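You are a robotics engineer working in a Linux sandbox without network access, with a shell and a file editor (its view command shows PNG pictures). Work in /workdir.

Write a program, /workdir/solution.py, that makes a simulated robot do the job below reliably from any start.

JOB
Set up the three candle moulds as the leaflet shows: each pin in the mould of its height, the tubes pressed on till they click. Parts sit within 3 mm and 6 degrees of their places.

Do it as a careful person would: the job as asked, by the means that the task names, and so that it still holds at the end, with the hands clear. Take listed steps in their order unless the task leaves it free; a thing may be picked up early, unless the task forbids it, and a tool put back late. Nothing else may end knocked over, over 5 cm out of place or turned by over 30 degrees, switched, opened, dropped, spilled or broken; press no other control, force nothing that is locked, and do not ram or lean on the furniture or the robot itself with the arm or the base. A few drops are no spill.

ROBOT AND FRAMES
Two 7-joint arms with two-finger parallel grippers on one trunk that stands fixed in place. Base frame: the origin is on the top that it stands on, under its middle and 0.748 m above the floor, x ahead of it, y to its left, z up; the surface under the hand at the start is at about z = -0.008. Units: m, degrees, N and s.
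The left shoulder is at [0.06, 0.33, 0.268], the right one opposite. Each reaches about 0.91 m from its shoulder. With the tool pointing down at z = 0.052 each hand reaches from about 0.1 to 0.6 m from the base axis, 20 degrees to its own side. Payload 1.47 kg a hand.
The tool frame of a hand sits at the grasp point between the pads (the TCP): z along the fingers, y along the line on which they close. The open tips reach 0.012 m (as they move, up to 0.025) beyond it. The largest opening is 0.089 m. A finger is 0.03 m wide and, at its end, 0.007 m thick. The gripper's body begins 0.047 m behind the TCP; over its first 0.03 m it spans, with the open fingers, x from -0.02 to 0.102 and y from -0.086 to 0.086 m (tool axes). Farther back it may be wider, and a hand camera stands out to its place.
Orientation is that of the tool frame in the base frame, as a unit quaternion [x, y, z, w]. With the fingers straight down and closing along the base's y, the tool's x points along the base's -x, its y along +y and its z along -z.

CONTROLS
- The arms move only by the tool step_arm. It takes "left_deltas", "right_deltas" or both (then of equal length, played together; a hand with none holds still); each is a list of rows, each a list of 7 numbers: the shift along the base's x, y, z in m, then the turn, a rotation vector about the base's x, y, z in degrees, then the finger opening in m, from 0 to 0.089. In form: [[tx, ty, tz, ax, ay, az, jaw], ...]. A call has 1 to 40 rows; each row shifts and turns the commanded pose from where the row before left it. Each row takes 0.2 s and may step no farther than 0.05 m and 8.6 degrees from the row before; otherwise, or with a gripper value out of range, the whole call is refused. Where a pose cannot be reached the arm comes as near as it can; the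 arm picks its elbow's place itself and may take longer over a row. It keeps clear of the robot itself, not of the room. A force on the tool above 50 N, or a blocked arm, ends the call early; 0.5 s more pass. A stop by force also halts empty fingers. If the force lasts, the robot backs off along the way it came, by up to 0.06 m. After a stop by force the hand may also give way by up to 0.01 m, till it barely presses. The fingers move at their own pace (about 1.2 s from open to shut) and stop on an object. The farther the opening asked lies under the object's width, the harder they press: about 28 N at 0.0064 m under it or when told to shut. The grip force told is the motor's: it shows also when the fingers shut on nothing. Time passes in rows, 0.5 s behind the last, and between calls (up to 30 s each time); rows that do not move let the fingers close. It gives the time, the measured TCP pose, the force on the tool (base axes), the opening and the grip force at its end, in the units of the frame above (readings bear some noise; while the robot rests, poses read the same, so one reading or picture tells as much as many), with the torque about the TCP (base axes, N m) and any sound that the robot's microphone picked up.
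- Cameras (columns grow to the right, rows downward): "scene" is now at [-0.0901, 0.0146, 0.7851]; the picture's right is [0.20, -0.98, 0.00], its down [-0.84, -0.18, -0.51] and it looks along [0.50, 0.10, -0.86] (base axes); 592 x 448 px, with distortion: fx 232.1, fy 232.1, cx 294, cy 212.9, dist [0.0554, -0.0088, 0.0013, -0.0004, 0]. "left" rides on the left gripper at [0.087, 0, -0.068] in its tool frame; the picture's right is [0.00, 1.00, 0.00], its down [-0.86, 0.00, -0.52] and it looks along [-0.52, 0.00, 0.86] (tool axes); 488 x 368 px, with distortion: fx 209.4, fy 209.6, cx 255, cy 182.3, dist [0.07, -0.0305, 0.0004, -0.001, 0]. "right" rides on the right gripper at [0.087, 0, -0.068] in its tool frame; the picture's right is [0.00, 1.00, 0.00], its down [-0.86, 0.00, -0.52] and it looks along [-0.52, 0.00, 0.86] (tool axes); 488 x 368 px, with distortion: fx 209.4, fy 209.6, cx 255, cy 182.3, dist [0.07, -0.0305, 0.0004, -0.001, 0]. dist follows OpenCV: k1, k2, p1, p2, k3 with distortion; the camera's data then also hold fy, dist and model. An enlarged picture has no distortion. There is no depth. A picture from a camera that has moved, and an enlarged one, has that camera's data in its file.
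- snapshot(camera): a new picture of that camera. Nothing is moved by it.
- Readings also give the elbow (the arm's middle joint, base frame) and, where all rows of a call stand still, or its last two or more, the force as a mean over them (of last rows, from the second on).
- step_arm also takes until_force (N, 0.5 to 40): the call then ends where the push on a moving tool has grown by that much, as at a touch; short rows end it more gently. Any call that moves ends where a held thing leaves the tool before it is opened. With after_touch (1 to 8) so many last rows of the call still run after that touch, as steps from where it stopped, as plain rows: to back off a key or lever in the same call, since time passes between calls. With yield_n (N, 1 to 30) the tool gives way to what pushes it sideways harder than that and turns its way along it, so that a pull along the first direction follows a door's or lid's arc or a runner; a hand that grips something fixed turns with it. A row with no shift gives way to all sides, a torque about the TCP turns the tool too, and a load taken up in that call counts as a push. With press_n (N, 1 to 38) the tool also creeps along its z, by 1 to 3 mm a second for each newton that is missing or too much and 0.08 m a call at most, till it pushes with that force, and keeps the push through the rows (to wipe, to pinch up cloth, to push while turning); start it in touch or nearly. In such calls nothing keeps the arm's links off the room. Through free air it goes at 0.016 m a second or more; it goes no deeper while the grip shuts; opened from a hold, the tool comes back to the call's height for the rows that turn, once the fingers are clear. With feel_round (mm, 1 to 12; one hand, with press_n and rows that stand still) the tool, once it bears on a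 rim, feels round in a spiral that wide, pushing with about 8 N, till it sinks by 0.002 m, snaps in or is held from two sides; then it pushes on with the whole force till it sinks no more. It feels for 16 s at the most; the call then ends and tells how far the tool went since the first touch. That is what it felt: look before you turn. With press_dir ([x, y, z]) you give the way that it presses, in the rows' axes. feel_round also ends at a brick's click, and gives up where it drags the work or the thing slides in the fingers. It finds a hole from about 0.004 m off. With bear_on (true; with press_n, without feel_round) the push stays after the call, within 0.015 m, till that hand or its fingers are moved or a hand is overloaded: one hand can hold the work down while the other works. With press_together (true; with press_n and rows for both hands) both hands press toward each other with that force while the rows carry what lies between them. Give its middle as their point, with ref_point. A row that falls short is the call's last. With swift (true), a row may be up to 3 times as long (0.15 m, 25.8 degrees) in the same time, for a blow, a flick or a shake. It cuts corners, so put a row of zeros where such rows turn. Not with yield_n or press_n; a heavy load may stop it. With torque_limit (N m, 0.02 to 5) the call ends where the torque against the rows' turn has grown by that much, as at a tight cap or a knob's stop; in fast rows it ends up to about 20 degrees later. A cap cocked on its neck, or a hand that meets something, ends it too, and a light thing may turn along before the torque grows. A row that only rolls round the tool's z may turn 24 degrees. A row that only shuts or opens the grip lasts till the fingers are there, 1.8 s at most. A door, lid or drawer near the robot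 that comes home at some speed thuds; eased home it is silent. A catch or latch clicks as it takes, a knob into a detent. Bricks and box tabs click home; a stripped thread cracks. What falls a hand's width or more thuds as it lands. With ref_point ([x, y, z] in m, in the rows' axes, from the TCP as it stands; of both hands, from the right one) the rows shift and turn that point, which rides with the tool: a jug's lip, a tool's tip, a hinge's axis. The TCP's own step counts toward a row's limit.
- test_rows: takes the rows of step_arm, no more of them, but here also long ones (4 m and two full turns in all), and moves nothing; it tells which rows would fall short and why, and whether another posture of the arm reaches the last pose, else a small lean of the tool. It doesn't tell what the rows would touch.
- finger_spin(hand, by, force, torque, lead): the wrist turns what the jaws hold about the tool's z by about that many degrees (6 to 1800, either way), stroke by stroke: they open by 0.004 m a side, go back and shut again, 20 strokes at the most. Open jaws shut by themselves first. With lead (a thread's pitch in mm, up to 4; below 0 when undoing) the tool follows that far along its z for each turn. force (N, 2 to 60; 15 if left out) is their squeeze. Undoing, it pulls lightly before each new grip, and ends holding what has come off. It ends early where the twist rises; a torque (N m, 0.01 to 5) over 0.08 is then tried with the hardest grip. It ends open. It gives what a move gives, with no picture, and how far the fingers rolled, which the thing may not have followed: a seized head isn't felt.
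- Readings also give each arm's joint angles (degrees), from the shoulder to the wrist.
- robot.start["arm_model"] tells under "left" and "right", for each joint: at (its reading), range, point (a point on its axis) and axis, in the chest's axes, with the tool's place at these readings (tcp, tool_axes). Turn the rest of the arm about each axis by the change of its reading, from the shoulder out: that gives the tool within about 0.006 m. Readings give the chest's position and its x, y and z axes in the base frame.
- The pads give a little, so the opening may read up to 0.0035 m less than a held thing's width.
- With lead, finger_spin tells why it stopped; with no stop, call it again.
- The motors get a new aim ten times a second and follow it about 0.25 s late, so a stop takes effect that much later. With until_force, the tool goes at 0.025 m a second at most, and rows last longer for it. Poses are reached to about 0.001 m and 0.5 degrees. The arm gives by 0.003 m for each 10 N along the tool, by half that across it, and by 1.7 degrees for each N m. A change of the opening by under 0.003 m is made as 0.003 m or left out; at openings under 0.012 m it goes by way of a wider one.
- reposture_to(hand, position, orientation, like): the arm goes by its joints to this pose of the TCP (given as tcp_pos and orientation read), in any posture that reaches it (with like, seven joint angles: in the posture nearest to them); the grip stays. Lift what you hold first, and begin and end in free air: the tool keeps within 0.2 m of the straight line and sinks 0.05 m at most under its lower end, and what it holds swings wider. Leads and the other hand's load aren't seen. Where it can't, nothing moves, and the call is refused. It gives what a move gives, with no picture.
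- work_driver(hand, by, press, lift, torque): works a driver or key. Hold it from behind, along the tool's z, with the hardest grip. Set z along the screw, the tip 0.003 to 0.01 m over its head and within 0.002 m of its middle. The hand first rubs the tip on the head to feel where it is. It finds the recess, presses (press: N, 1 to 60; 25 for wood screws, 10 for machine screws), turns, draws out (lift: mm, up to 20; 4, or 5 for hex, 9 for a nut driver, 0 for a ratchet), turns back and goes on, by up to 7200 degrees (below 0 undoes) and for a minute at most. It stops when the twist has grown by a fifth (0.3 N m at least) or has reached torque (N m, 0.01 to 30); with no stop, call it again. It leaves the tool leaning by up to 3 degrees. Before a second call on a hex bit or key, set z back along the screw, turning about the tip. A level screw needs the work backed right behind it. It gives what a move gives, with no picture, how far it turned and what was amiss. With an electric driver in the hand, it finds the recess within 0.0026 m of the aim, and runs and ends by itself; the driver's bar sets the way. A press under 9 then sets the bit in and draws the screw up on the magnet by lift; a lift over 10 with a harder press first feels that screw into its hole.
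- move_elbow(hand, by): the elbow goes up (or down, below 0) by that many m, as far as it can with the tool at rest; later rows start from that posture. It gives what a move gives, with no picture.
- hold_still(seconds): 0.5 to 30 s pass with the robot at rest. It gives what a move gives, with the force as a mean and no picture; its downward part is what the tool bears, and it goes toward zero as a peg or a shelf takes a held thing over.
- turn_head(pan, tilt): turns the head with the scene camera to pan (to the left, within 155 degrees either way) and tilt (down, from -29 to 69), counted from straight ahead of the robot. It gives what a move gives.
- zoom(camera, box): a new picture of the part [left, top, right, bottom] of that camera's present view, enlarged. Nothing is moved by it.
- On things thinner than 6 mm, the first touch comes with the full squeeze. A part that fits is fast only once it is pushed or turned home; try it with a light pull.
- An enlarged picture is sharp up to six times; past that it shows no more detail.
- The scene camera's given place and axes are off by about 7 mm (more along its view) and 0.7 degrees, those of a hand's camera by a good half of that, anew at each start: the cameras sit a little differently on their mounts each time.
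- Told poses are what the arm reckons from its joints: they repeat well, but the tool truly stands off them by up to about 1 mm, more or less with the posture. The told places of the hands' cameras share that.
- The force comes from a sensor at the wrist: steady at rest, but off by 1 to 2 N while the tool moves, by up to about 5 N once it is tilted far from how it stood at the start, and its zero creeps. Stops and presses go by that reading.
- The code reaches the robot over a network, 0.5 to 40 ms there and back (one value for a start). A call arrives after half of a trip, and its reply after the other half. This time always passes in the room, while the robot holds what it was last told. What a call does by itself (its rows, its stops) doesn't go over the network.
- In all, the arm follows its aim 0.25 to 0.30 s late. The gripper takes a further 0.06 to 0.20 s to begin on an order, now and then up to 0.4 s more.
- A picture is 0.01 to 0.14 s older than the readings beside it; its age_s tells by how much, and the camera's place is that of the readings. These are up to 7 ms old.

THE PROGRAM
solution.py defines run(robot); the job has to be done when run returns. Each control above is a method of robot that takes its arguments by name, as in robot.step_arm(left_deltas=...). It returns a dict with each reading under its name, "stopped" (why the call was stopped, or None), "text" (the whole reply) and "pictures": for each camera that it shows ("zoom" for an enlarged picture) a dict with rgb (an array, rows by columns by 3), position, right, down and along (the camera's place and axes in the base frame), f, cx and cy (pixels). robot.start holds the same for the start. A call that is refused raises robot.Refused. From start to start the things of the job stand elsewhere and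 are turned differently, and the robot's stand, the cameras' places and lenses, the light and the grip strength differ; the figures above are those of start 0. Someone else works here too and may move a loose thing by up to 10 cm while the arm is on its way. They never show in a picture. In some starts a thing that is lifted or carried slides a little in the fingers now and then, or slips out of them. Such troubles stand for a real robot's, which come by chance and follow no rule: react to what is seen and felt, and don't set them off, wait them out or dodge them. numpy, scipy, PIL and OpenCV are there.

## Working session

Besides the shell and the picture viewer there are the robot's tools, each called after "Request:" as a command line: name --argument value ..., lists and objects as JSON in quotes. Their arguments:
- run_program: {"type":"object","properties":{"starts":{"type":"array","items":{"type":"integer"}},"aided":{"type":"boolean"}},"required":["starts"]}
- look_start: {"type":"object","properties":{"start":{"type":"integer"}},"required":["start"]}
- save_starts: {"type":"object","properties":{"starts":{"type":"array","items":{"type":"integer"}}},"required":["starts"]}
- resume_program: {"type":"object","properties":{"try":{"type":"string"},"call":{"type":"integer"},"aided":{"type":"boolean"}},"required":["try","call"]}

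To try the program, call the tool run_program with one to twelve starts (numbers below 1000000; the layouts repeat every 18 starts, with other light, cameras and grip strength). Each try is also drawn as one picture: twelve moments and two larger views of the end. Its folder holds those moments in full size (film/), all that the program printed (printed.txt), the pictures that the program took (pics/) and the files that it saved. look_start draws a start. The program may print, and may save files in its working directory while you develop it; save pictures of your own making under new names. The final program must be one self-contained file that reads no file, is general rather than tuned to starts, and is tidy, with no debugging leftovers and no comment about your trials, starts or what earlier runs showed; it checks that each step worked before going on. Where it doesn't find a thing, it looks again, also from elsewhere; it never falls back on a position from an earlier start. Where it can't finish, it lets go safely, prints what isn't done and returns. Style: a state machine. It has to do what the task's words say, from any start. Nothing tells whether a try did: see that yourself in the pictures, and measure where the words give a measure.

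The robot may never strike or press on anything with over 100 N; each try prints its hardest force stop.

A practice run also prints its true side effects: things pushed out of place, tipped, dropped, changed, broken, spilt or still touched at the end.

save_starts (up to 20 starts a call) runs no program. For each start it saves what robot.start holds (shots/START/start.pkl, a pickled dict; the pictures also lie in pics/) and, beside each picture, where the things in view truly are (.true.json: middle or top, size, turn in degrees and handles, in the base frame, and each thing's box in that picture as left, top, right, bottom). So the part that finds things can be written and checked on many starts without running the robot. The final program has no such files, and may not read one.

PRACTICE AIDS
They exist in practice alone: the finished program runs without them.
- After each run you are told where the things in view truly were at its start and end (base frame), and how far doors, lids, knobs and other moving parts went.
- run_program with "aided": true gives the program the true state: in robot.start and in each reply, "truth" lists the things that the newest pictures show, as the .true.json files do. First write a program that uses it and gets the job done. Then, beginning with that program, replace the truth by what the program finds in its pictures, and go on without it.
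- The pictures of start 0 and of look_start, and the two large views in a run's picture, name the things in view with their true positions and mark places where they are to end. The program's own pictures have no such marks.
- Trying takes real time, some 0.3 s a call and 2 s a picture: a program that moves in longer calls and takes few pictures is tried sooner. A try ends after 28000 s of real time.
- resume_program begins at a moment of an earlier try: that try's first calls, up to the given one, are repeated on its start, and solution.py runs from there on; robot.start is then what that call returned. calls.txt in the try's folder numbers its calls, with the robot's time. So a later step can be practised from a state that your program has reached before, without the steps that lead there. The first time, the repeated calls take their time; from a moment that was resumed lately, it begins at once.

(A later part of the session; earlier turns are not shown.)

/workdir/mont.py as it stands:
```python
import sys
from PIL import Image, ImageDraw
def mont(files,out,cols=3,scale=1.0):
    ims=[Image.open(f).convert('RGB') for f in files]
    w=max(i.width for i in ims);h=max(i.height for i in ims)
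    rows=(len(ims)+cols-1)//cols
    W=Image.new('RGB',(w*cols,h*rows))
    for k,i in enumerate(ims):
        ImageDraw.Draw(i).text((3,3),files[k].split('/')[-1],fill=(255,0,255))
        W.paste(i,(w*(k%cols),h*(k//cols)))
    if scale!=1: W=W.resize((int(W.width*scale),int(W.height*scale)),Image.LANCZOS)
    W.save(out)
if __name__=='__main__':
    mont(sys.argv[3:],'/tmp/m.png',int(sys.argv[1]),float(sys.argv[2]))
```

```bash
cd /workdir && cat src/c_vision.py
```

```text
# ------------------------------------------------------------------ gripper

FULL_OPENING = 0.089


def finger_reach(jaw):
    """How far the fingertips stand out beyond the TCP; their linkage swings on an arc."""
    return np.sqrt(0.055 ** 2 - (jaw / 2 - 0.009) ** 2) - 0.030


def finger_boxes(jaw):
    """Low and high corners, in tool axes, of boxes round the finger on the +y side."""
    boxes = np.array([[[-15, 0, -45], [15, 7, 0]], [[-15, 0, -45], [15, 14, -9]],
                      [[-16, 0, -64], [16, 30, -42]], [[-18, 8, -100], [18, 56, -56]]]) * MM
    return boxes + [0, jaw / 2, finger_reach(jaw)]


# ------------------------------------------------------------------- seeing

DIRECTIONS = 12
FIXED = 1e-9


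def ramp(value, low, high):
    return np.clip((value - low) / (high - low), 0, 1)


def find_edges(rgb):
    """Sub-pixel places and normal angles of a picture's sharp edges."""
    image = rgb.astype(np.float32)
    level = cv2.GaussianBlur(image, (0, 0), 4) + 40
    image = cv2.GaussianBlur(image, (0, 0), 1.1)
    du, dv = (cv2.Sobel(image, -1, *order, scale=1 / 8) / level for order in ((1, 0), (0, 1)))
    straight, diagonal = (du * du - dv * dv).mean(2), (2 * du * dv).mean(2)
    normal, strength = np.arctan2(diagonal, straight) / 2, np.sqrt(np.hypot(straight, diagonal))
    rows, columns = np.indices(strength.shape, dtype=np.float32)
    cos, sin = np.cos(normal), np.sin(normal)
    far_back, back, ahead, far_ahead = (cv2.remap(strength, columns + t * cos, rows + t * sin, cv2.INTER_LINEAR)
                                        for t in (-3, -1, 1, 3))
    grain = max(2.5 * np.percentile(strength, 35), 0.005)
    crest = (strength > back) & (strength >= ahead) & (strength - np.minimum(far_back, far_ahead) > grain)
    _, chain, stats, _ = cv2.connectedComponentsWithStats(crest.astype(np.uint8))
    crest &= stats[chain, cv2.CC_STAT_AREA] >= 6
    offset = 0.5 * (back - ahead)[crest] / (back + ahead - 2 * strength - 1e-9)[crest]
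    return np.c_[columns[crest] + offset * cos[crest], rows[crest] + offset * sin[crest]], normal[crest]


def find_colours(rgb):
    """For each colour of the kit, how well each pixel goes with it (0 to 1)."""
    r, g, b = np.log(cv2.blur(rgb.astype(np.float32), (3, 3)) + 8).transpose(2, 0, 1)
    warm, blue = r - g, b - g
    red = ramp(warm + 0.3 * blue, 0.2, 0.4)
    yellow = ramp(-blue, 0.35, 0.55) * (1 - red)
    teal = ramp(-warm, 0.13, 0.28)
    grey = (1 - red) * (1 - teal) * ramp(blue, -0.65, -0.4)
    brown = ramp(warm - 0.5 * blue, 0.15, 0.3) * (1 - red) * ramp(blue, -0.8, -0.6)
    return np.array([red, yellow, teal, grey, brown])


def edge_keys(pixels, normals):
    """Coordinates in which edges are near each other if both their places and their ways are."""
    return np.c_[pixels, 8 * np.cos(2 * normals), 8 * np.sin(2 * normals)]


class View:
    """An enlarged picture of a hand's camera, with its edges and colours."""

    def __init__(self, picture, mount_error, tcp, tool, jaw):
        self.rgb = np.asarray(picture["rgb"])
        self.focal, self.centre = picture["f"], np.array([picture["cx"], picture["cy"]])
        self.told_eye = np.array(picture["position"])
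        self.told_axes = Rotation.from_matrix(np.c_[picture["right"], picture["down"], picture["along"]]).as_matrix()
        self.correct(mount_error)
        self.free = np.zeros(self.rgb.shape[:2], np.uint8)
        self.free[3:-3, 3:-3] = 1
        for (low, high), side in itertools.product(finger_boxes(jaw), (1, -1)):
            corners = tcp + grid(*zip(low - 0.7 * MM, high + 0.7 * MM)) * [1, side, 1] @ tool.T
            cv2.fillConvexPoly(self.free, cv2.convexHull(self.project(corners)[0].round().astype(np.int32)), 0)
        self.edges, self.normals = find_edges(self.rgb)
        self.tree = cKDTree(edge_keys(self.edges, self.normals))
        self.colours = find_colours(self.rgb)

    def correct(self, mount_error):
        """Allows for the camera's shift and turn on its mount, given in its own axes."""
        self.eye = self.told_eye + self.told_axes @ mount_error[:3]
        self.axes = self.told_axes @ cv2.Rodrigues(mount_error[3:])[0]

    def distances(self):
        """For each direction, the pixels from every point to the next edge that runs that way."""
        maps = []
        rows, columns = self.cells(self.edges)
        for index in range(DIRECTIONS):
            near = np.abs(wrap(np.degrees(self.normals) - 180 * index / DIRECTIONS, 180)) < 18
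            blank = np.ones_like(self.free)
            blank[rows[near], columns[near]] = 0
            maps.append(cv2.distanceTransform(blank, cv2.DIST_L2, 3))
        return np.array(maps)

    def project(self, points):
        """The pixels of points, and the size of a pixel at their distance."""
        local = (points - self.eye) @ self.axes
        pixel = np.maximum(local[..., 2], 0.01) / self.focal
        return local[..., :2] / pixel[..., None] + self.centre, pixel

    def cells(self, pixels):
        height, width = self.free.shape
        whole = (pixels + 0.5).astype(int)
        return np.clip(whole[..., 1], 0, height - 1), np.clip(whole[..., 0], 0, width - 1)

    def shows(self, points):
        return self.free[self.cells(self.project(points)[0])] > 0

    def unhidden(self, points, others):
        clear = np.ones(len(points), bool)
        for other in others:
            clear &= ~other.hides(points, self.eye)
        return clear

    def trace(self, points, tangents):
        """Pixels, normal angles and pixel sizes of points on edges."""
        pixels, size = self.project(points)
        way = self.project(points + 0.1 * MM * tangents)[0] - pixels
        return pixels, np.arctan2(way[:, 0], -way[:, 1]), size

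    def match(self, points, tangents, tolerance):
        """Pairs points on edges with the picture's edges.

        Gives how well each one is met (0 to 1), how far its edge lies off across
        its way (m), and the direction in space that this is measured along.
        """
        pixels, normals, size = self.trace(points, tangents)
        distance, index = self.tree.query(edge_keys(pixels, normals))
        across = np.c_[np.cos(normals), np.sin(normals)]
        offset = ((np.vstack([self.edges, self.centre])[index] - pixels) * across).sum(1) * size
        slope = np.c_[across, -((pixels - self.centre) * across).sum(1) / self.focal] @ self.axes.T
        return np.exp(-(np.maximum(distance - 0.7, 0) / np.maximum(tolerance / size, 1.3)) ** 2), offset, slope

    def visible_outline(self, thing, others):
        points, tangents = thing.outline(self.eye)
        seen = self.shows(points) & self.unhidden(points, others)
        return points[seen], tangents[seen]

    def scan(self, thing, shifts, tolerance, others):
        """Sums and counts of edge and colour agreement for the thing at each of the shifts."""
        origin, size = self.project(thing.middle)
        offsets = (self.project(thing.middle + shifts)[0] - origin)[:, None]
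        points, tangents = thing.outline(self.eye)
        chosen = np.flatnonzero(self.unhidden(points, others))[::1 + len(points) // 90]
        pixels, normals, _ = self.trace(points[chosen], tangents[chosen])
        ways = np.round(normals / np.pi * DIRECTIONS).astype(int) % DIRECTIONS
        edge_cells = self.cells(pixels + offsets)
        paint_cells = self.cells(self.project(thing.to_world(thing.shape.paint))[0] + offsets)
        edges = np.maximum(1 - (self.distances[(ways, *edge_cells)] / max(tolerance / size, 2)) ** 2, 0)
        paint = self.colours[(thing.shape.colours, *paint_cells)]
        edge_free, paint_free = self.free[edge_cells], self.free[paint_cells]
        return np.array([(edges * edge_free).sum(1), edge_free.sum(1), (paint * paint_free).sum(1), paint_free.sum(1)])


def rating(edges, edge_count, paint, paint_count):
    """How well a thing is seen (0 to 1), from sums and counts of edge and colour agreement."""
    return edges / (edge_count + 8) * ramp((paint + 1) / (paint_count + 1), 0.15, 0.7)


def rate(thing, views, others=()):
    totals = np.zeros(4)
    for view in views:
        met = view.match(*view.visible_outline(thing, others), 0.7 * MM)[0]
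        paint = thing.to_world(thing.shape.paint)
        seen = view.shows(paint) & view.unhidden(paint, others)
        painted = view.colours[(thing.shape.colours, *view.cells(view.project(paint)[0]))][seen]
        totals += met.sum(), len(met), painted.sum(), len(painted)
    return float(rating(*totals))


def freedom(shift, tilt, scale=FIXED, axes=np.eye(3)):
    """How firmly a fit holds to its first guess: spreads in mm and degrees along the axes, and of the scale."""
    firmness = np.eye(7) / scale ** 2
    firmness[:3, :3] = axes / np.square(np.multiply(shift, MM)) @ axes.T
    firmness[3:6, 3:6] = axes / np.square(np.radians(tilt)) @ axes.T
    return firmness


def fit(thing, views, firmness, reach, others=(), pivot=None, mount_error=None):
    """The thing, moved till its outline lies on the edges that are within reach.

    With a mount error, that is fitted as well, in place.
    """
    prior = np.diag(np.repeat([0, 1 / 0.005 ** 2, 1 / 0.01 ** 2], [7, 3, 3]))
    prior[:7, :7] = firmness
    count = 7 if mount_error is None else 13
    pivot = thing.middle if pivot is None else pivot
    change = np.zeros(13)
    for tolerance in np.geomspace(reach, 0.5 * MM, 7 if mount_error is None else 24):
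        normal, pull = prior.copy(), -prior @ change
        for view in views:
            points, tangents = view.visible_outline(thing, others)
            met, offset, slope = view.match(points, tangents, tolerance)
            weight = met / ((0.5 * MM) ** 2 + view.project(points)[1] ** 2 + tolerance ** 2)
            lever = points - pivot
            effect = np.c_[slope, np.cross(lever, slope), (lever * slope).sum(1),
                           -slope @ view.axes, np.cross(slope, points - view.eye) @ view.axes]
            normal += effect.T @ (effect * weight[:, None])
            pull += effect.T @ (offset * weight)
        step = np.linalg.solve(normal[:count, :count], pull[:count])
        change[:count] += step
        thing = thing.moved(step[:3] + step[6] * (thing.foot - pivot), cv2.Rodrigues(step[3:6])[0], pivot)
        thing.scale *= 1 + step[6]
        pivot = pivot + step[:3]
        if mount_error is not None:
            mount_error += step[7:]
            for view in views:
                view.correct(mount_error)
    thing.score = rate(thing, views, others)
    return thing


def search(guesses, shifts, views, spacing, firmness, others=(), tries=4):
    """Fits of the most promising of the guesses at the shifts, best first."""
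    leads = []
    for guess in guesses:
        totals = sum((view.scan(guess, shifts, 1.1 * spacing, others) for view in views), np.zeros((4, len(shifts))))
        scores = rating(*totals)
        leads.append((scores.max(), guess.moved(shifts[scores.argmax()])))
    tried = []
    for _, lead in sorted(leads, key=lambda pair: -pair[0]):
        ends = lead.hull[::7]
        if all(np.abs(ends - other.hull[::7]).max() > 1.5 * spacing for other in tried):
            tried.append(lead)
        if len(tried) == tries:
            break
    return sorted((fit(lead, views, firmness, spacing, others) for lead in tried), key=lambda thing: -thing.score)


def level_shifts(reach, spacing):
    return grid(steps(-reach, reach, spacing), steps(-reach, reach, spacing), [0])


# --------------------------------------------------------------- searching

TILE = 0.08
RESTING = freedom((20, 20, 4), (6, 6, 30))
UPRIGHT = freedom((20, 20, 2), (FIXED, FIXED, 30))

# The ways in which each kind may lie on a level top, as (heading, lean).
REST_POSES = {
    "plug": [(0, 0), (0, 180)] + [(yaw, 114) for yaw in range(0, 360, 24)],
    "pin": [(yaw, 90) for yaw in range(0, 180, 6)],
    "tube": [(0, 0)] + [(yaw, 90) for yaw in range(0, 180, 10)],
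    "cap": [(yaw, lean) for yaw in range(0, 180, 20) for lean in (0, 90, 180)],
    "stand": [(0, 0)],
    "ring": [(0, 0)],
}


def laid_down(kind, size, scale, spot, axes):
    """A part with its middle over the spot and its lowest point level with it."""
    thing = Thing(kind, size, np.zeros(3), axes, scale)
    return thing.moved(spot - flat(thing.middle) - UP * thing.hull[:, 2].min())


def sweep(kind, size, scale, spots, views, others=(), tries=8):
    """Fits of a part that lies in the tile round any of the spots, best first."""
    poses = [laid_down(kind, size, scale, 0, attitude(*pose)) for pose in REST_POSES[kind]]
    guesses = [pose.moved(spot) for spot in spots for pose in poses]
    firmness = RESTING if kind in KINDS else UPRIGHT
    found = search(guesses, level_shifts(TILE / 2, 4 * MM), views, 4 * MM, firmness, (), tries)
    for thing in found:
        thing.score = rate(thing, views, others)
    return sorted(found, key=lambda thing: -thing.score)


def tiles(centre, reach):
    return centre + level_shifts(reach - TILE / 2, TILE)


def find_plate(views, centre, scale=None):
    """The plate that best joins two rings of different colours, or None."""
    rings = [ring for size in range(3) for ring in sweep("ring", size, scale or 1.0, tiles(centre, 0.32), views, tries=4)]
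    firmness = freedom((20, 20, 1), (FIXED, FIXED, 5), FIXED if scale else 0.05)
    plates = []
    for first, second in itertools.combinations(rings, 2):
        pitch = flat(second.foot - first.foot) / max(second.size - first.size, FIXED)
        measured = np.linalg.norm(pitch) / (RING_PITCH * MM)
        if 0.82 < measured < 1.18:
            middle = flat(first.foot + pitch * (1 - first.size)) + UP * centre[2]
            plates.append(fit(Thing("plate", 0, middle, attitude(heading(pitch)), scale or measured), views, firmness, 5 * MM))
    return max((plate for plate in plates if plate.score > 0.3), key=lambda plate: plate.score, default=None)


def end_contrast(pin, views, others, top=True):
    """How plainly the pin's sides show just short of one end and not beyond it (-1 to 1)."""
    shares = []
    for start in (-13, 2):
        beyond = (start + np.arange(11)) * MM
        axis_points = pin.top + np.outer(beyond, pin.axis) if top else pin.foot - np.outer(beyond, pin.axis)
        met, weight = 0.0, 2.0
        for view in views:
            sideways = np.cross(unit(view.eye - axis_points[5]), pin.axis)
            points = np.vstack([axis_points + side * pin.radius * unit(sideways) for side in (1, -1)])
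            points = points[view.shows(points) & view.unhidden(points, others)]
            met += sideways @ sideways * view.match(points, pin.axis, 0.7 * MM)[0].sum()
            weight += sideways @ sideways * len(points)
        shares.append(met / weight)
    return shares[0] - shares[1]


def standing_pins(foot, scale, views, others):
    """The three lengths of pin, fitted to one that stands on this foot and scored by how its top end shows."""
    upright = Thing("pin", 0, foot, np.eye(3), scale)
    guesses = [upright.moved(0, cv2.Rodrigues(np.radians(lean))[0], foot) for lean in level_shifts(4, 2)]
    firmness = freedom((1, 1, FIXED), (2, 2, FIXED))
    best = max(guesses, key=lambda guess: rating(*sum(view.scan(guess, np.zeros((1, 3)), 2 * MM, others) for view in views)))
    pins = []
    for size in range(3):
        best = fit(Thing("pin", size, best.foot, best.axes, scale), views, firmness, (2 - size / 2) * MM, others, foot)
        best.score = end_contrast(best, views, others)
        pins.append(best)
    return pins
```

```bash
cd /workdir && cat dev/kin.py && cat dev/e7.py && cat dev/ds.py && cat dev/v1.py && cat dev/t_survey.py
```

```text
import numpy as np, cv2, pickle, time
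from scipy.spatial.transform import Rotation as Rot
UP=np.array([0,0,1.])
def rodrigues(v): return cv2.Rodrigues(np.asarray(v,float))[0]
def rotvec(R): return Rot.from_matrix(R).as_rotvec()
def down(yaw,tilt=0):
    a=np.radians(yaw); x=np.array([np.cos(a),np.sin(a),0]); y=np.cross(-UP,x)
    return np.c_[x,y,-UP]@rodrigues([0,np.radians(tilt),0])
class Kin:
    def __init__(s,start,side):
        m=start['arm_model'][side];c=np.array(start['chest position'])
        s.at=np.radians(m['at']);s.lim=np.radians(m['range']);s.pt=np.array(m['point'])+c
        s.ax=np.array(m['axis']);s.ax/=np.linalg.norm(s.ax,axis=1)[:,None];s.tcp=m['tcp']+c;s.R=np.array(m['tool_axes']).T
    def fk(s,q):
        R=np.eye(3);t=np.zeros(3);P=[];A=[]
        for a,p,d in zip(s.ax,s.pt,q-s.at):
            P.append(R@p+t);A.append(R@a);r=rodrigues(a*d);t=t+R@(p-r@p);R=R@r
        return R@s.tcp+t,R@s.R,np.array(P),np.array(A)
    def ik(s,p,R):
        sg=s.ax[0,2];w=p-0.25*R[:,2]-s.pt[0];az=np.arctan2(w[1],w[0])
        q=np.array([sg*az,0,0,2.1,0,1.0,0.])
        R0=s.fk(q)[1];tw=R0.T@R;q[6]=-sg*np.arctan2(tw[1,0]-tw[0,1],tw[0,0]+tw[1,1])*-1
        W=np.array([0,0,1,0,1,0,0.])
        for it in range(60):
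            p1,R1,P,A=s.fk(q);J=np.r_[np.cross(A,p1-P).T,0.3*A.T];e=np.r_[p-p1,0.3*rotvec(R@R1.T)]
            k=1e-3 if it<20 else 1e-5
            dq=np.linalg.solve(J.T@J+np.diag(k*W+k),J.T@e-k*W*q)
            q=np.clip(q+dq*min(1,0.4/np.abs(dq).max()),s.lim[:,0]+0.1,s.lim[:,1]-0.1)
            if it>=20 and np.abs(dq).max()<1e-3:break
        return q if np.linalg.norm(e)<1e-3 else None
Z=UP
CAM=np.array([0.087,0,-0.068])
LOG=open('log.txt','w')
def log(*a): print(*a,file=LOG,flush=True)
def truth(r):
    t=r['truth']
    return {x['name']:x for x in t}
def view_pose(T,heading,lean,dist,off=16):
    R=down(heading,off-lean);a=np.radians(heading);l=np.radians(lean)
    c=np.array(T)+dist*np.array([np.cos(a)*np.sin(l),np.sin(a)*np.sin(l),np.cos(l)])
    return c-R@CAM,R
class Skip(Exception):pass
class Hand:
    def __init__(s,robot,name):
        s.robot=robot; s.n=name; s.r=robot.start; s.jaw=0.089; s.sync();s.k=Kin(robot.start,name)
    def sync(s):
        s.p=np.array(s.r[s.n+'_tcp_pos']); s.R=Rot.from_quat(s.r[s.n+'_orientation']).as_matrix()
    def say(s,tag):
        r=s.r;known=('tcp_pos','orientation','wrist_force','moment','grip_width','gripper_force','joint angles','elbow','chest','head pan','pictures','text','truth','time_s','stopped','joints allow','mean force','stops so')
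        log(r['time_s'],s.n,tag,np.round(s.p,3),'err',np.round((r[s.n+'_tcp_pos']-s.p)*1000,1),np.round(np.degrees(rotvec(Rot.from_quat(r[s.n+'_orientation']).as_matrix()@s.R.T)),1),'q',r[s.n+'_joint angles'],'F',r[s.n+'_wrist_force'],'w',r[s.n+'_grip_width'],(r['stopped'] or '')[:70],{k:v for k,v in r.items() if not any(q in k for q in known)})
        if any('out of reach' in k for k in r): s.sync();raise Skip
    def jump(s,p,R):
        q=s.k.ik(np.array(p),R)
        if q is None: log('NOIK',p);return False
        try: s.r=s.robot.reposture_to(hand=s.n,position=[float(x) for x in p],orientation=Rot.from_matrix(R).as_quat().tolist(),like=np.degrees(q).tolist())
        except s.robot.Refused as e: log('REFUSED',p,np.degrees(q).round(),e);return False
        s.p=np.array(p);s.R=R;s.say('jump '+str(np.degrees(q).round()));return True
    def go(s,p=None,jaw=None,step=0.04,extra=0,**kw):
        if p is None:p=s.p
        if jaw is not None:s.jaw=jaw
        d=np.array(p)-s.p;n=int(max(1,np.ceil(np.linalg.norm(d)/step)))
        s.r=r=s.robot.step_arm(**{s.n+'_deltas':[[*map(float,d/n),0,0,0,float(s.jaw)]]*n+[[0,0,0,0,0,0,float(s.jaw)]]*extra},**kw)
        if r['stopped'] and d@d>0: s.p=s.p+d*((r[s.n+'_tcp_pos']-s.p)@d)/(d@d)
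        else: s.p=s.p+d
        s.say('go');return r
    def zoom(s,P,size):
        c=s.p+s.R@CAM; Rc=s.R@np.array([[0,1,0],[-0.8564,0,-0.5165],[-0.5165,0,0.8564]]).T
        q=(np.array(P)-c)@Rc
        K=np.array([[209.4,0,255],[0,209.6,182.3],[0,0,1]])
        u=cv2.projectPoints(q[None],np.zeros(3),np.zeros(3),K,np.array([0.07,-0.03,0,0,0]))[0].ravel()
        h=max(size/q[2]*209.4,61)/2; w=h*488/368
        b=[max(0,u[0]-w),max(0,u[1]-h),min(487,u[0]+w),min(367,u[1]+h)]
        return s.robot.zoom(camera=s.n,box=[float(x) for x in b])
def run(robot):
    L=Hand(robot,'left');R=Hand(robot,'right');data=[];T=truth(robot.start)
    def rec(h,tag,r):
        T.update(truth(r))
        p=dict(r['pictures']['zoom']);p['rgb']=cv2.imencode('.png',p['rgb'])[1]
        data.append(dict(hand=h.n,tag=tag,pic=p,truth=truth(r),reading={k:v for k,v in h.r.items() if k not in('pictures','truth')}))
    try:
        for h in (L,R): h.go([h.p[0]-0.02,h.p[1],0.33])
        assert L.jump([0.35,0.3,0.33],down(-90)) and R.jump([0.35,-0.3,0.33],down(90))
        for h,C,hd,tag in ((L,[0.33,0.39,0],-90,'left'),(R,[0.35,-0.23,0],90,'right'),(L,[0.3,0.09,0],-90,'mid')):
            for a,l in ((hd,28),(hd,-25),(0,28)):
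                if h.jump(*view_pose(C,a,l,0.42)): rec(h,'survey '+tag,robot.zoom(camera=h.n,box=[100,0,410,233]))
        C=np.array(T['mould plate']['centre'])
        for h in (L,R):
            w=C-h.k.pt[0];az=np.degrees(np.arctan2(w[1],w[0]))
            assert h.jump([C[0],C[1],0.25],down(az-140))
            for a,l,d in zip((-140,-70,0,0,70,140),(32,32,32,10,32,32),(0.2,0.17,0.24,0.22,0.17,0.2)):
                if h.jump(*view_pose(C,az+a,l,d,31)): rec(h,'calib',h.zoom(C,0.2))
            h.go(h.p+Z*0.12)
            assert h.jump([0.33,0.38 if h is L else -0.3,0.25],down(-90 if h is L else 90))
        def pose(n):
            t=T[n];return np.array(t['centre']),t['tilt'],t['yaw']
        def carry(h,n,D,grip,jaw,lift,dest,take=True):
            for k in range(3):
                P=pose(n)[0];top=T[n]['foot_top_z'][1];G=np.array([P[0],P[1],top+lift])
                if not h.jump([G[0],G[1],0.17],D): return
                h.go(jaw=jaw);rec(h,'high '+n,h.zoom(P,0.2))
                if np.linalg.norm(pose(n)[0]-P)<0.003: break
                log('EVENT moved',n,P,pose(n)[0]);take=False
            if not take: return
            h.go(G+Z*0.04,extra=1);rec(h,'pre '+n,h.zoom(P,0.1))
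            if np.linalg.norm(pose(n)[0]-P)>0.002:
                log('EVENT moved on the way down',n,P,pose(n)[0]);h.go([G[0],G[1],0.17]);return
            h.go(G,step=0.005,until_force=6);r=h.go(jaw=grip);T.update(truth(r));P2=pose(n)[0]
            if np.linalg.norm(P2-P)>0.003: log('EVENT moved late',n,P,P2)
            off=P2-r[h.n+'_tcp_pos'];t0=pose(n)[1:];rec(h,'grip '+n,h.zoom(P,0.1))
            for k,W in enumerate((G+Z*0.03,G+Z*0.13,dest+Z*(G[2]+0.13),G+Z*0.13,G+Z*0.03)):
                r=h.go(W);T.update(truth(r));o=pose(n)[0]-r[h.n+'_tcp_pos']
                if np.linalg.norm(o-off)>0.0022 or abs(pose(n)[1]-t0[0])>1 or r['stopped']:
                    log('EVENT slid',n,'leg',k,'t',r['time_s'],np.round((o-off)@D*1000,1),t0,pose(n),r['stopped'],r.get('heard'),r[h.n+'_grip_width']);big=np.linalg.norm(o-off)>0.02;off=o;t0=pose(n)[1:]
                    rec(h,'slid '+n,h.zoom(h.p-Z*0.02,0.12))
                    if r['stopped'] or big: h.go(jaw=jaw);h.go([h.p[0],h.p[1],0.2]);return
                if k==2: rec(h,'held '+n,h.zoom(pose(n)[0],0.11))
            h.go(G+Z*0.001,step=0.003,until_force=4);h.go(jaw=jaw);h.go([h.p[0],h.p[1],0.17])
        s=T['mould plate']['size'][0]/0.28;C[2]=0
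        for n,r in (('small',0.015),('medium',0.018),('large',0.021)):
            carry(L,n+' mould plug',down(-90),2*r*s-0.008,2*r*s+0.02,0.014,C)
        for n in ('short','medium','long'):
            if n+' wick pin' in T: carry(L,n+' wick pin',down(-90),0,0.03,0.0,C,np.hypot(*(pose(n+' wick pin')[0]-L.k.pt[0])[:2])>0.2)
        for n in ('small','medium','large'):
            n+=' mould tube';carry(R,n,down(90),0,0.06,0.0,C,T[n]['tilt']<5)
        carry(R,'large centring cap',down(100),0,0.07,0.013,C)
    except Skip: log('EVENT skip')
    finally:
        pickle.dump(dict(data=data,start=robot.start['truth']),open('data.pkl','wb'))
import pickle,glob,cv2,numpy as np,sys
sys.path.insert(0,'/workdir')
def runs(): return sorted(glob.glob('/workdir/runs/01[234]_start*/data.pkl'))
def load(n):
    f=[r for r in runs() if r.endswith(f'start{n}/data.pkl')][-1] if isinstance(n,int) else n
    d=pickle.load(open(f,'rb'))['data']
    for e in d: e['pic']['rgb']=cv2.imdecode(e['pic']['rgb'],1)
    return d
def sheet(ims,cols=4,scale=1,out='/tmp/m.png',labels=None):
    ims=[cv2.resize(i,None,fx=scale,fy=scale,interpolation=cv2.INTER_AREA if scale<1 else cv2.INTER_LINEAR) for i in ims]
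    h=max(i.shape[0] for i in ims);w=max(i.shape[1] for i in ims);rows=-(-len(ims)//cols)
    M=np.zeros((rows*h,cols*w,3),np.uint8)
    for k,i in enumerate(ims):
        if i.ndim==2:i=np.dstack([i]*3)
        i=i.copy()
        if labels: cv2.putText(i,str(labels[k]),(2,12),0,0.42,(255,0,255),1)
        M[k//cols*h:k//cols*h+i.shape[0],k%cols*w:k%cols*w+i.shape[1]]=i
    cv2.imwrite(out,M[...,::-1])
import sys,time;sys.path.insert(0,'/workdir/dev')
from ds import *
for _f in ('a_base','b_parts','c_vision'): exec(compile(open(f'/workdir/src/{_f}.py').read(),f'/workdir/src/{_f}.py','exec'))
np.set_printoptions(precision=2,suppress=True,linewidth=200)
STARTS=(37,38,39,40,41,42,43,44,45,46,47,50,53)
NAME={'plug':'%s mould plug','tube':'%s mould tube','cap':'%s centring cap','pin':'%s wick pin'}
def name(k,i): return NAME[k]%(('short','medium','long') if k=='pin' else SIZES)[i]
CAL=pickle.load(open('/workdir/dev/cal.pkl','rb'))
def mk(e,err=np.zeros(6)):
    h=e['hand'];r=e['reading'];v=View(e['pic'],err[:6],np.array(r[h+'_tcp_pos']),Rotation.from_quat(r[h+'_orientation']).as_matrix(),r[h+'_grip_width']);v.e=e;return v
def views(n,*tags,d=None): return [mk(e,CAL[n][e['hand']][0]) for e in d or load(n) if e['tag'] in tags]
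def draw(v,things,z=1,mask=False,edges=False):
    o=v.rgb.copy()
    if edges: o[v.cells(v.edges)]=(0,255,0)
    if mask: o[(cv2.dilate(v.free,np.ones((3,3),np.uint8))>0)&(v.free==0)]=(0,255,255)
    o=cv2.resize(o,None,fx=z,fy=z)
    for t in things:
        for p in v.project(t.outline(v.eye)[0])[0]: cv2.circle(o,tuple(int(x) for x in ((p+.5)*z-.5)*8),6,(255,0,255),-1,cv2.LINE_AA,3)
    return o
import os;os.environ['OMP_NUM_THREADS']=os.environ['OPENBLAS_NUM_THREADS']='1'
exec(open('/workdir/dev/v1.py').read());cv2.setNumThreads(1)
def one(n):
    d=load(n);T={}
    for e in d:
        if e['tag'].startswith('survey'): T.update(e['truth'])
    t0=time.time();vs=[mk(e) for e in d if e['tag']=='survey mid']
    p=find_plate(vs[:1],np.array([.3,.09,.005]));out=f"{n} plate {p.score:.2f} {(p.foot-T['mould plate']['centre'])[:2]/MM} {time.time()-t0:.0f}s"
    err={};P={}
    for h in('left','right'):
        err[h]=np.zeros(6);vs=[mk(e) for e in d if e['tag']=='calib' and e['hand']==h]
        p=P[h]=fit(p,vs,freedom((20,20,20),(FIXED,FIXED,5),.05),15*MM,mount_error=err[h])
        out+=f" | {p.score:.2f} {min(rate(p,[v]) for v in vs):.2f} {(p.foot-CAL[n][h][1])/MM} {p.scale/CAL[n][h][3]:.3f} {(err[h][:3]-CAL[n][h][0][:3])/MM}"
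    for h,c,ks in(('left',[.33,.39],('plug','stand')),('right',[.35,-.23],('cap','tube'))):
        vs=[mk(e,err[h]) for e in d if e['tag']=='survey '+h];p=P[h]
        for k in ks:
            out+='\n   '+k;t0=time.time()
            for i in range(1 if k=='stand' else 3):
                f=sweep(k,i,p.scale,tiles(np.array([*c,p.foot[2]-.008]),.2),vs)
                if k=='stand':
                    out+=str([(round(x.score,2),round(min(np.linalg.norm(flat(x.foot-T[name('pin',j)]['centre'])) for j in range(3) if name('pin',j) in T)/MM)) for x in f]);continue
                e=[np.linalg.norm(x.middle-T[name(k,i)]['centre'])/MM for x in f]
                out+=f"  [{f[0].score:.2f} e{e[0]:.1f} tilt{angle(f[0].axis,UP):.0f}/{T[name(k,i)]['tilt']} rival {max([x.score for x,q in zip(f,e) if q>15]+[0]):.2f}]"+('!!!' if e[0]>3 else '')
            out+=f' {time.time()-t0:.0f}s'
    return out
if __name__=='__main__':
    from multiprocessing import Pool
    for o in Pool(2).imap(one,[int(a) for a in sys.argv[1:]] or STARTS): print(o,flush=True)
```

```bash
cd /workdir && python3 mont.py 3 1 $(for i in 0 2 5 8 10 14; do ls shots/$i/pics/*scene.png | head -1; done) && ls shots/0 shots/0/pics runs runs/013_start40 | head -80
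```

```text
runs:
002_start0
003_start0
005_start0
006_start0
007_start0
008_start0
009_start0
010_start36
011_start37
011_start38
011_start39
012_start37
013_start38
013_start39
013_start40
013_start41
013_start42
013_start43
013_start44
013_start45
013_start46
013_start47
013_start50
013_start53

runs/013_start40:
calls.txt
data.pkl
film
film.png
log.txt
pics
printed.txt
solution.py

shots/0:
pics
start.pkl

shots/0/pics:
000_left.json
000_left.png
000_left.true.json
000_right.json
000_right.png
000_right.true.json
000_scene.json
000_scene.png
000_scene.true.json
```

View /tmp/m.png

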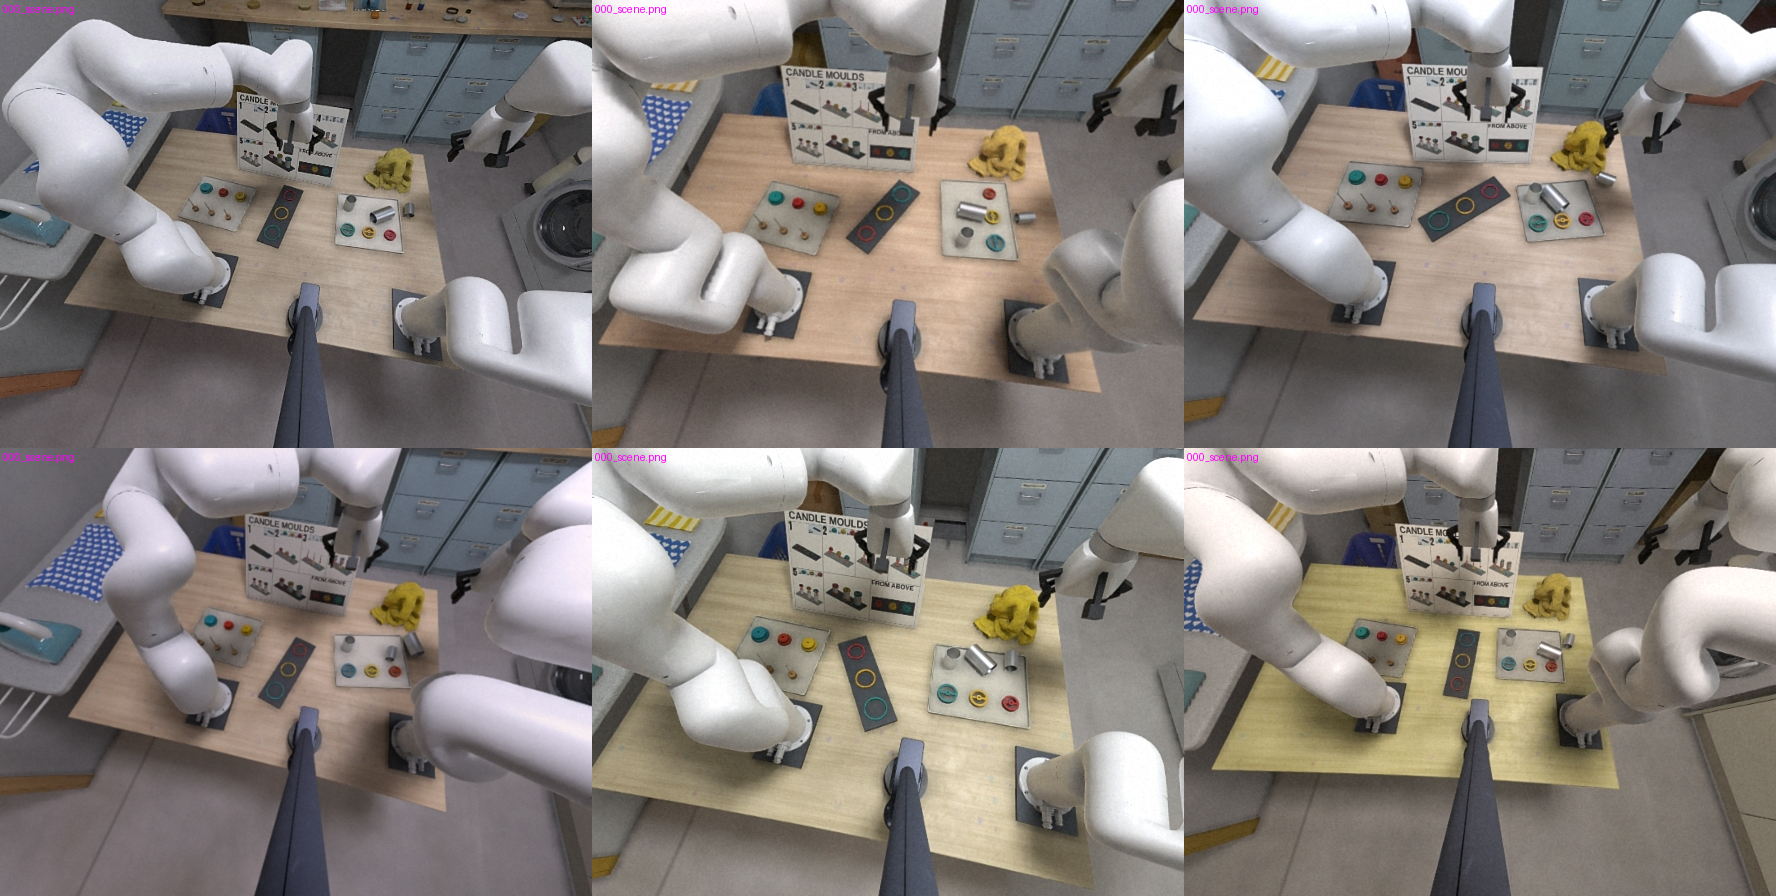

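```bash
cd /workdir && cat dev/xlib.py && echo ------- && cat runs/009_start0/solution.py | tail -60 && echo ---- && cat runs/009_start0/printed.txt | cut -c1-220 | head -60
```

```text
import numpy as np, cv2, pickle
from scipy.spatial.transform import Rotation as Rot
def down(yaw,tilt=0):
    """yaw: heading of the tool x (camera side); tilt>0 raises the camera side"""
    a=np.radians(yaw); x=np.array([np.cos(a),np.sin(a),0]); z=np.array([0,0,-1.]); y=np.cross(z,x)
    return np.c_[x,y,z]@Rot.from_euler('y',tilt,degrees=True).as_matrix()
class Hand:
    def __init__(s,robot,name):
        s.robot=robot; s.n=name; s.r=robot.start; s.jaw=min(0.089,s.r[name+'_grip_width']); s.sync()
    def sync(s):
        s.p=np.array(s.r[s.n+'_tcp_pos']); s.R=Rot.from_quat(s.r[s.n+'_orientation']).as_matrix()
    def rows(s,p,R,jaw,step=0.04):
        d=np.array(p)-s.p; rv=Rot.from_matrix(R@s.R.T).as_rotvec(degrees=True)
        n=int(max(1,np.ceil(np.linalg.norm(d)/step),np.ceil(np.linalg.norm(rv)/8)))
        return [[*map(float,d/n),*map(float,rv/n),float(jaw)]]*n
    def go(s,p=None,R=None,jaw=None,step=0.04,extra=0,**kw):
        if p is None:p=s.p
        if R is None:R=s.R
        if jaw is not None:s.jaw=jaw
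        return s.step(s.rows(p,R,s.jaw,step)+[[0,0,0,0,0,0,s.jaw]]*extra,want=p,**kw)
    def step(s,rows,want=None,**kw):
        s.r=s.robot.step_arm(**{s.n+'_deltas':rows},**kw); r=s.r
        m=np.array(r[s.n+'_tcp_pos']); d=np.array(rows)[:,:3].sum(0)
        if 'press_n' in kw: s.p=s.p+s.R[:,2]*((m-s.p)@s.R[:,2])
        elif r['stopped'] and d@d>0: s.p=s.p+d*((m-s.p)@d)/(d@d)
        else:
            s.p=s.p+d
            for q in rows: s.R=Rot.from_rotvec(q[3:6],degrees=True).as_matrix()@s.R
        known=('tcp_pos','orientation','wrist_force','moment','grip_width','gripper_force','joint angles','elbow','chest','head pan','pictures','text','truth','time_s','stopped','joints allow','mean force','stops so')
        print(r['time_s'],s.n,'want',None if want is None else np.round(want,4),'at',m,'F',r[s.n+'_wrist_force'],'M',r[s.n+'_moment'],'w',r[s.n+'_grip_width'],r[s.n+'_gripper_force'],(r['stopped'] or '')[:70],{k:v for k,v in r.items() if not any(q in k for q in known)})
        return r
    def grip(s,jaw):
        s.jaw=jaw; return s.step([[0,0,0,0,0,0,jaw]])
    def zoom(s,P,size):
        pic=s.robot.start['pictures'].get(s.n) or dict(f=209.4,fy=209.6,cx=255,cy=182.3,dist=np.array([0.07,-0.03,0,0,0]))
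        c=s.p+s.R@[0.087,0,-0.068]; Rc=s.R@np.array([[0,1,0],[-0.8564,0,-0.5165],[-0.5165,0,0.8564]]).T
        q=(np.array(P)-c)@Rc
        K=np.array([[pic['f'],0,pic['cx']],[0,pic['fy'],pic['cy']],[0,0,1]])
        u=cv2.projectPoints(q[None],np.zeros(3),np.zeros(3),K,pic['dist'])[0].ravel()
        h=max(size/q[2]*pic['f'],61)/2; w=h*488/368
        b=[max(0,u[0]-w),max(0,u[1]-h),min(487,u[0]+w),min(367,u[1]+h)]
        r=s.robot.zoom(camera=s.n,box=[float(x) for x in b]); return r
def truth(r):
    t=r['truth']
    if isinstance(t,dict): t=t['things']
    return {x['name']:x for x in t}

def tip(w): return 0.012+np.sqrt(0.055**2-(w/2-0.009)**2)-0.042039
def show(r,*names):
    for n,t in truth(r).items():
        if any(k in n for k in names): print('    TRUE',n,t['centre'],t['yaw'],t['tilt'],t['foot_top_z'])
-------
        if jaw is not None:s.jaw=jaw
        return s.step(s.rows(p,R,s.jaw,step)+[[0,0,0,0,0,0,s.jaw]]*extra,want=p,**kw)
    def step(s,rows,want=None,**kw):
        s.r=s.robot.step_arm(**{s.n+'_deltas':rows},**kw); r=s.r
        m=np.array(r[s.n+'_tcp_pos']); d=np.array(rows)[:,:3].sum(0)
        if 'press_n' in kw: s.p=s.p+s.R[:,2]*((m-s.p)@s.R[:,2])
        elif r['stopped'] and d@d>0: s.p=s.p+d*((m-s.p)@d)/(d@d)
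        else:
            s.p=s.p+d
            for q in rows: s.R=Rot.from_rotvec(q[3:6],degrees=True).as_matrix()@s.R
        known=('tcp_pos','orientation','wrist_force','moment','grip_width','gripper_force','joint angles','elbow','chest','head pan','pictures','text','truth','time_s','stopped','joints allow','mean force','stops so')
        print(r['time_s'],s.n,'want',None if want is None else np.round(want,4),'at',m,'F',r[s.n+'_wrist_force'],'M',r[s.n+'_moment'],'w',r[s.n+'_grip_width'],r[s.n+'_gripper_force'],(r['stopped'] or '')[:70],{k:v for k,v in r.items() if not any(q in k for q in known)})
        return r
    def grip(s,jaw):
        s.jaw=jaw; return s.step([[0,0,0,0,0,0,jaw]])
    def zoom(s,P,size):
        pic=s.robot.start['pictures'].get(s.n) or dict(f=209.4,fy=209.6,cx=255,cy=182.3,dist=np.array([0.07,-0.03,0,0,0]))
        c=s.p+s.R@[0.087,0,-0.068]; Rc=s.R@np.array([[0,1,0],[-0.8564,0,-0.5165],[-0.5165,0,0.8564]]).T
        q=(np.array(P)-c)@Rc
        K=np.array([[pic['f'],0,pic['cx']],[0,pic['fy'],pic['cy']],[0,0,1]])
        u=cv2.projectPoints(q[None],np.zeros(3),np.zeros(3),K,pic['dist'])[0].ravel()
        h=max(size/q[2]*pic['f'],61)/2; w=h*488/368
        b=[max(0,u[0]-w),max(0,u[1]-h),min(487,u[0]+w),min(367,u[1]+h)]
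        r=s.robot.zoom(camera=s.n,box=[float(x) for x in b]); return r
def truth(r):
    t=r['truth']
    if isinstance(t,dict): t=t['things']
    return {x['name']:x for x in t}

def tip(w): return 0.012+np.sqrt(0.055**2-(w/2-0.009)**2)-0.042039
def show(r,*names):
    for n,t in truth(r).items():
        if any(k in n for k in names): print('    TRUE',n,t['centre'],t['yaw'],t['tilt'],t['foot_top_z'])
def run(robot):
    L=Hand(robot,'left');R=Hand(robot,'right')
    Z=np.array([0,0,1.])
    def J(h): print('   J',h.r[h.n+'_joint angles'],h.r[h.n+'_elbow'],h.r[h.n+'_orientation'])
    L.go([0.36,0.3,0.25],down(-90));J(L)
    for x in (0.26,0.24,0.22,0.2,0.18,0.16):
        print(x,robot.test_rows(left_deltas=[[x-0.36,0.03,-0.08,0,0,0,0.03],[0,0,-0.11,0,0,0,0.03]])['text'])
    P=np.array([0.451,-0.326,0.008]);a=np.radians(178);u=np.array([np.cos(a),np.sin(a),0])
    G=P+u*0.0195
    R.go(G+Z*0.15,down(178),jaw=0.055);J(R);R.go(G+Z*0.06);R.zoom(P,0.1);R.go(G+Z*(tip(0.033)-0.009),step=0.005,until_force=8);R.grip(0);R.zoom(P,0.1)
    R.go(G+Z*0.2);R.go([0.33,-0.2,0.2],down(45));J(R);R.go([0.33,-0.1,0.2],down(-90));J(R)
    A=down(-90,-45);H=np.array([0.33,-0.02,0.17])
    R.go(H,A);J(R)
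    top=H+A@[-0.044,0,tip(0.033)-0.009]
    zB=A[:,0]
    for sgn in (1,):
        xB=np.array([sgn*1.,0,0]);B=np.c_[xB,np.cross(zB,xB),zB]
        L.go(top-zB*0.12,B,jaw=0.055);J(L)
        L.go(top-zB*0.05);robot.snapshot(camera='left');L.zoom(top+zB*0.02,0.08)
        L.go(top-zB*0.003,step=0.005,until_force=8);J(L);robot.snapshot(camera='scene');robot.snapshot(camera='right');show(L.zoom(top+zB*0.02,0.08),'small mould t')
        L.grip(0);R.grip(0.055);R.go(H-A[:,2]*0.05+A[:,0]*0.0);show(L.zoom(top+zB*0.02,0.08),'small mould t')
        R.go([0.33,-0.25,0.25],down(-90))
        L.go([0.33,0.05,0.2],down(0));show(L.zoom(L.p-Z*0.02,0.08),'small mould t')
    A=down(-90,-90);H=np.array([0.33,-0.02,0.22])
    R.go([0.33,-0.15,0.25],A);J(R)
    L.go([0.33,0.15,0.25],np.c_[[1,0,0],np.cross([0,-1,0],[1,0,0]),[0,-1,0]]);J(L)
    R.go(H,A);J(R);L.go([0.33,0.08,0.22]);J(L);robot.snapshot(camera='scene')
----
3.0 left want [0.36 0.3  0.25] at [0.3599 0.3001 0.2503] F [0.1, 0.1, 0.2] M [0.0, 0.01, 0.02] w 0.0888 0.1  {}
   J [17.6, -35.0, -9.8, 144.0, -6.0, 70.9, -78.4] [-0.057, 0.3769, 0.538] [0.707, -0.707, -0.002, 0.001]
0.26 every row is in reach
0.24 every row is in reach
0.22 left hand would fall short: row 2 (row 2: joint 2, 4 at its end (1 is at the shoulder); short by 0.007 m and 0.0 degrees; another posture of the arm reaches the last pose)
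0.2 left hand would fall short: row 1, 2 (row 1: the arm would meet the robot's body; short by 0.018 m and 0.0 degrees; no clear posture reaches the last pose from here; it does with the tool turned by [0.0, 30.0, 0.0] d
0.18 left hand would fall short: row 1, 2 (row 1: the arm would meet the robot's body; short by 0.042 m and 0.0 degrees; no clear posture reaches the last pose from here)
0.16 left hand would fall short: row 1, 2 (row 1: the arm would meet the robot's body; short by 0.064 m and 0.0 degrees; no clear posture reaches the last pose from here)
4.6 right want [ 0.4315 -0.3253  0.158 ] at [ 0.4306 -0.3248  0.158 ] F [0.3, 0.1, 0.0] M [0.0, 0.06, 0.02] w 0.0548 0.0  {}
   J [79.3, -47.0, -70.4, 139.9, -47.9, 68.7, -139.3] [0.071, -0.538, 0.4811] [0.018, 1.0, -0.001, 0.001]
5.8 right want [ 0.4315 -0.3253  0.068 ] at [ 0.4315 -0.3255  0.0674] F [0.1, 0.0, 0.0] M [0.01, 0.0, 0.02] w 0.0548 0.0  {}
8.2 right want [ 0.4315 -0.3253  0.0234] at [ 0.4313 -0.3249  0.0244] F [-1.8, -0.4, 3.2] M [0.12, 0.02, 0.04] w 0.0552 0.4  {}
9.8 right want None at [ 0.4326 -0.3219  0.0274] F [-0.3, 4.0, 10.4] M [0.29, 0.09, -0.03] w 0.0328 27.5  {}
11.4 right want [ 0.4315 -0.3253  0.208 ] at [ 0.4313 -0.3246  0.2075] F [-0.2, -0.1, -0.4] M [0.01, -0.02, 0.0] w 0.0328 27.9  {}
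15.4 right want [ 0.33 -0.2   0.2 ] at [ 0.3298 -0.1998  0.199 ] F [0.0, 0.1, -0.4] M [-0.01, -0.02, -0.01] w 0.0328 27.8  {}
   J [51.6, -35.8, -23.5, 151.2, -15.2, 62.9, -5.9] [-0.0061, -0.4471, 0.5341] [0.924, 0.383, 0.002, 0.0]
19.4 right want [ 0.33 -0.1   0.2 ] at [ 0.3298 -0.099   0.1993] F [-0.1, -0.1, -0.2] M [0.01, -0.03, -0.01] w 0.0328 28.1  {}
   J [33.7, -20.7, 6.5, 142.4, 2.6, 58.0, 128.3] [0.011, -0.3548, 0.561] [0.708, -0.706, 0.001, -0.002]
21.2 right want [ 0.33 -0.02  0.17] at [ 0.3298 -0.0193  0.1689] F [-0.9, 0.3, -0.7] M [0.01, -0.1, -0.09] w 0.0328 28.6  {}
   J [57.0, -17.9, -17.8, 154.7, 69.6, 30.2, 69.6] [0.0501, -0.374, 0.562] [0.655, -0.652, -0.27, -0.27]
24.5 left want [0.33   0.1069 0.275 ] at [0.3304 0.1065 0.2744] F [0.4, 0.9, -0.3] M [-0.1, 0.06, -0.04] w 0.0548 0.1  {}
   J [16.1, -38.3, 0.0, 153.3, 50.7, 61.5, -7.9] [-0.0749, 0.3691, 0.53] [0.924, 0.001, 0.0, 0.383]
25.5 left want [0.33   0.0574 0.2255] at [0.3297 0.0572 0.2253] F [0.0, 0.6, 0.2] M [-0.03, 0.02, 0.0] w 0.0548 0.0  {}
28.1 left want [0.33   0.0242 0.1923] at [0.33   0.0232 0.1924] F [0.2, 0.7, 0.4] M [-0.05, 0.03, -0.03] w 0.0548 0.0  {}
   J [26.0, -21.4, 9.9, 154.0, 71.4, 41.1, -18.6] [0.003, 0.3481, 0.5601] [0.923, 0.0, 0.0, 0.384]
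    TRUE small mould tube [0.33, 0.007, 0.168] -113.0 45 [0.136, 0.2]
29.7 left want None at [0.3301 0.0264 0.1902] F [1.3, 5.4, 0.2] M [0.06, -0.02, -0.03] w 0.0328 28.0  {}
30.9 right want None at [ 0.3299 -0.0196  0.1693] F [-0.6, 0.3, -0.5] M [0.02, -0.07, -0.07] w 0.0548 0.1  {}
31.8 right want [ 0.33   -0.0554  0.2054] at [ 0.3287 -0.0554  0.2043] F [-0.6, 0.4, -0.7] M [0.04, -0.06, -0.07] w 0.0548 0.1  {}
    TRUE small mould tube [0.33, 0.003, 0.171] -113.0 45 [0.14, 0.203]
33.7 right want [ 0.33 -0.25  0.25] at [ 0.3298 -0.2495  0.2493] F [0.1, 0.0, -0.2] M [-0.01, 0.02, -0.01] w 0.0548 0.1  {}
35.5 left want [0.33 0.05 0.2 ] at [0.3301 0.0497 0.2006] F [0.2, 0.1, -0.1] M [0.0, 0.01, 0.01] w 0.0328 28.2  {}
    TRUE small mould tube [0.33, 0.05, 0.171] -107.0 0 [0.147, 0.196]
38.5 right want [ 0.33 -0.15  0.25] at [ 0.3293 -0.1489  0.2485] F [-1.0, 0.9, -0.5] M [0.07, 0.0, -0.14] w 0.0548 0.0  {}
   J [59.6, -42.9, -74.1, 162.5, 57.5, 62.3, 43.3] [0.0081, -0.5191, 0.4921] [-0.5, 0.5, 0.5, 0.5]
41.6 left want [0.33 0.15 0.25] at [0.3307 0.1495 0.2506] F [0.1, 0.7, 0.1] M [0.06, 0.01, -0.03] w 0.0328 28.0  {}
   J [23.4, -14.6, -38.6, 159.7, 72.9, 90.1, -57.3] [0.042, 0.3742, 0.5622] [0.708, -0.002, 0.0, 0.707]
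43.0 right want [ 0.33 -0.02  0.22] at [ 0.3287 -0.0195  0.2192] F [-1.1, 0.7, -0.4] M [0.07, 0.0, -0.17] w 0.0548 0.0  {}
   J [100.1, -40.4, -83.3, 158.2, 90.4, 46.4, 20.3] [0.144, -0.503, 0.4949] [0.5, -0.499, -0.5, -0.5]
44.0 left want [0.33 0.08 0.22] at [0.3302 0.0789 0.2207] F [0.2, 0.8, 0.1] M [0.09, 0.02, -0.05] w 0.0328 27.9  {}
   J [31.9, -7.3, -30.7, 160.6, 89.4, 86.0, -64.5] [0.081, 0.349, 0.5642] [0.708, -0.003, 0.0, 0.707]
```

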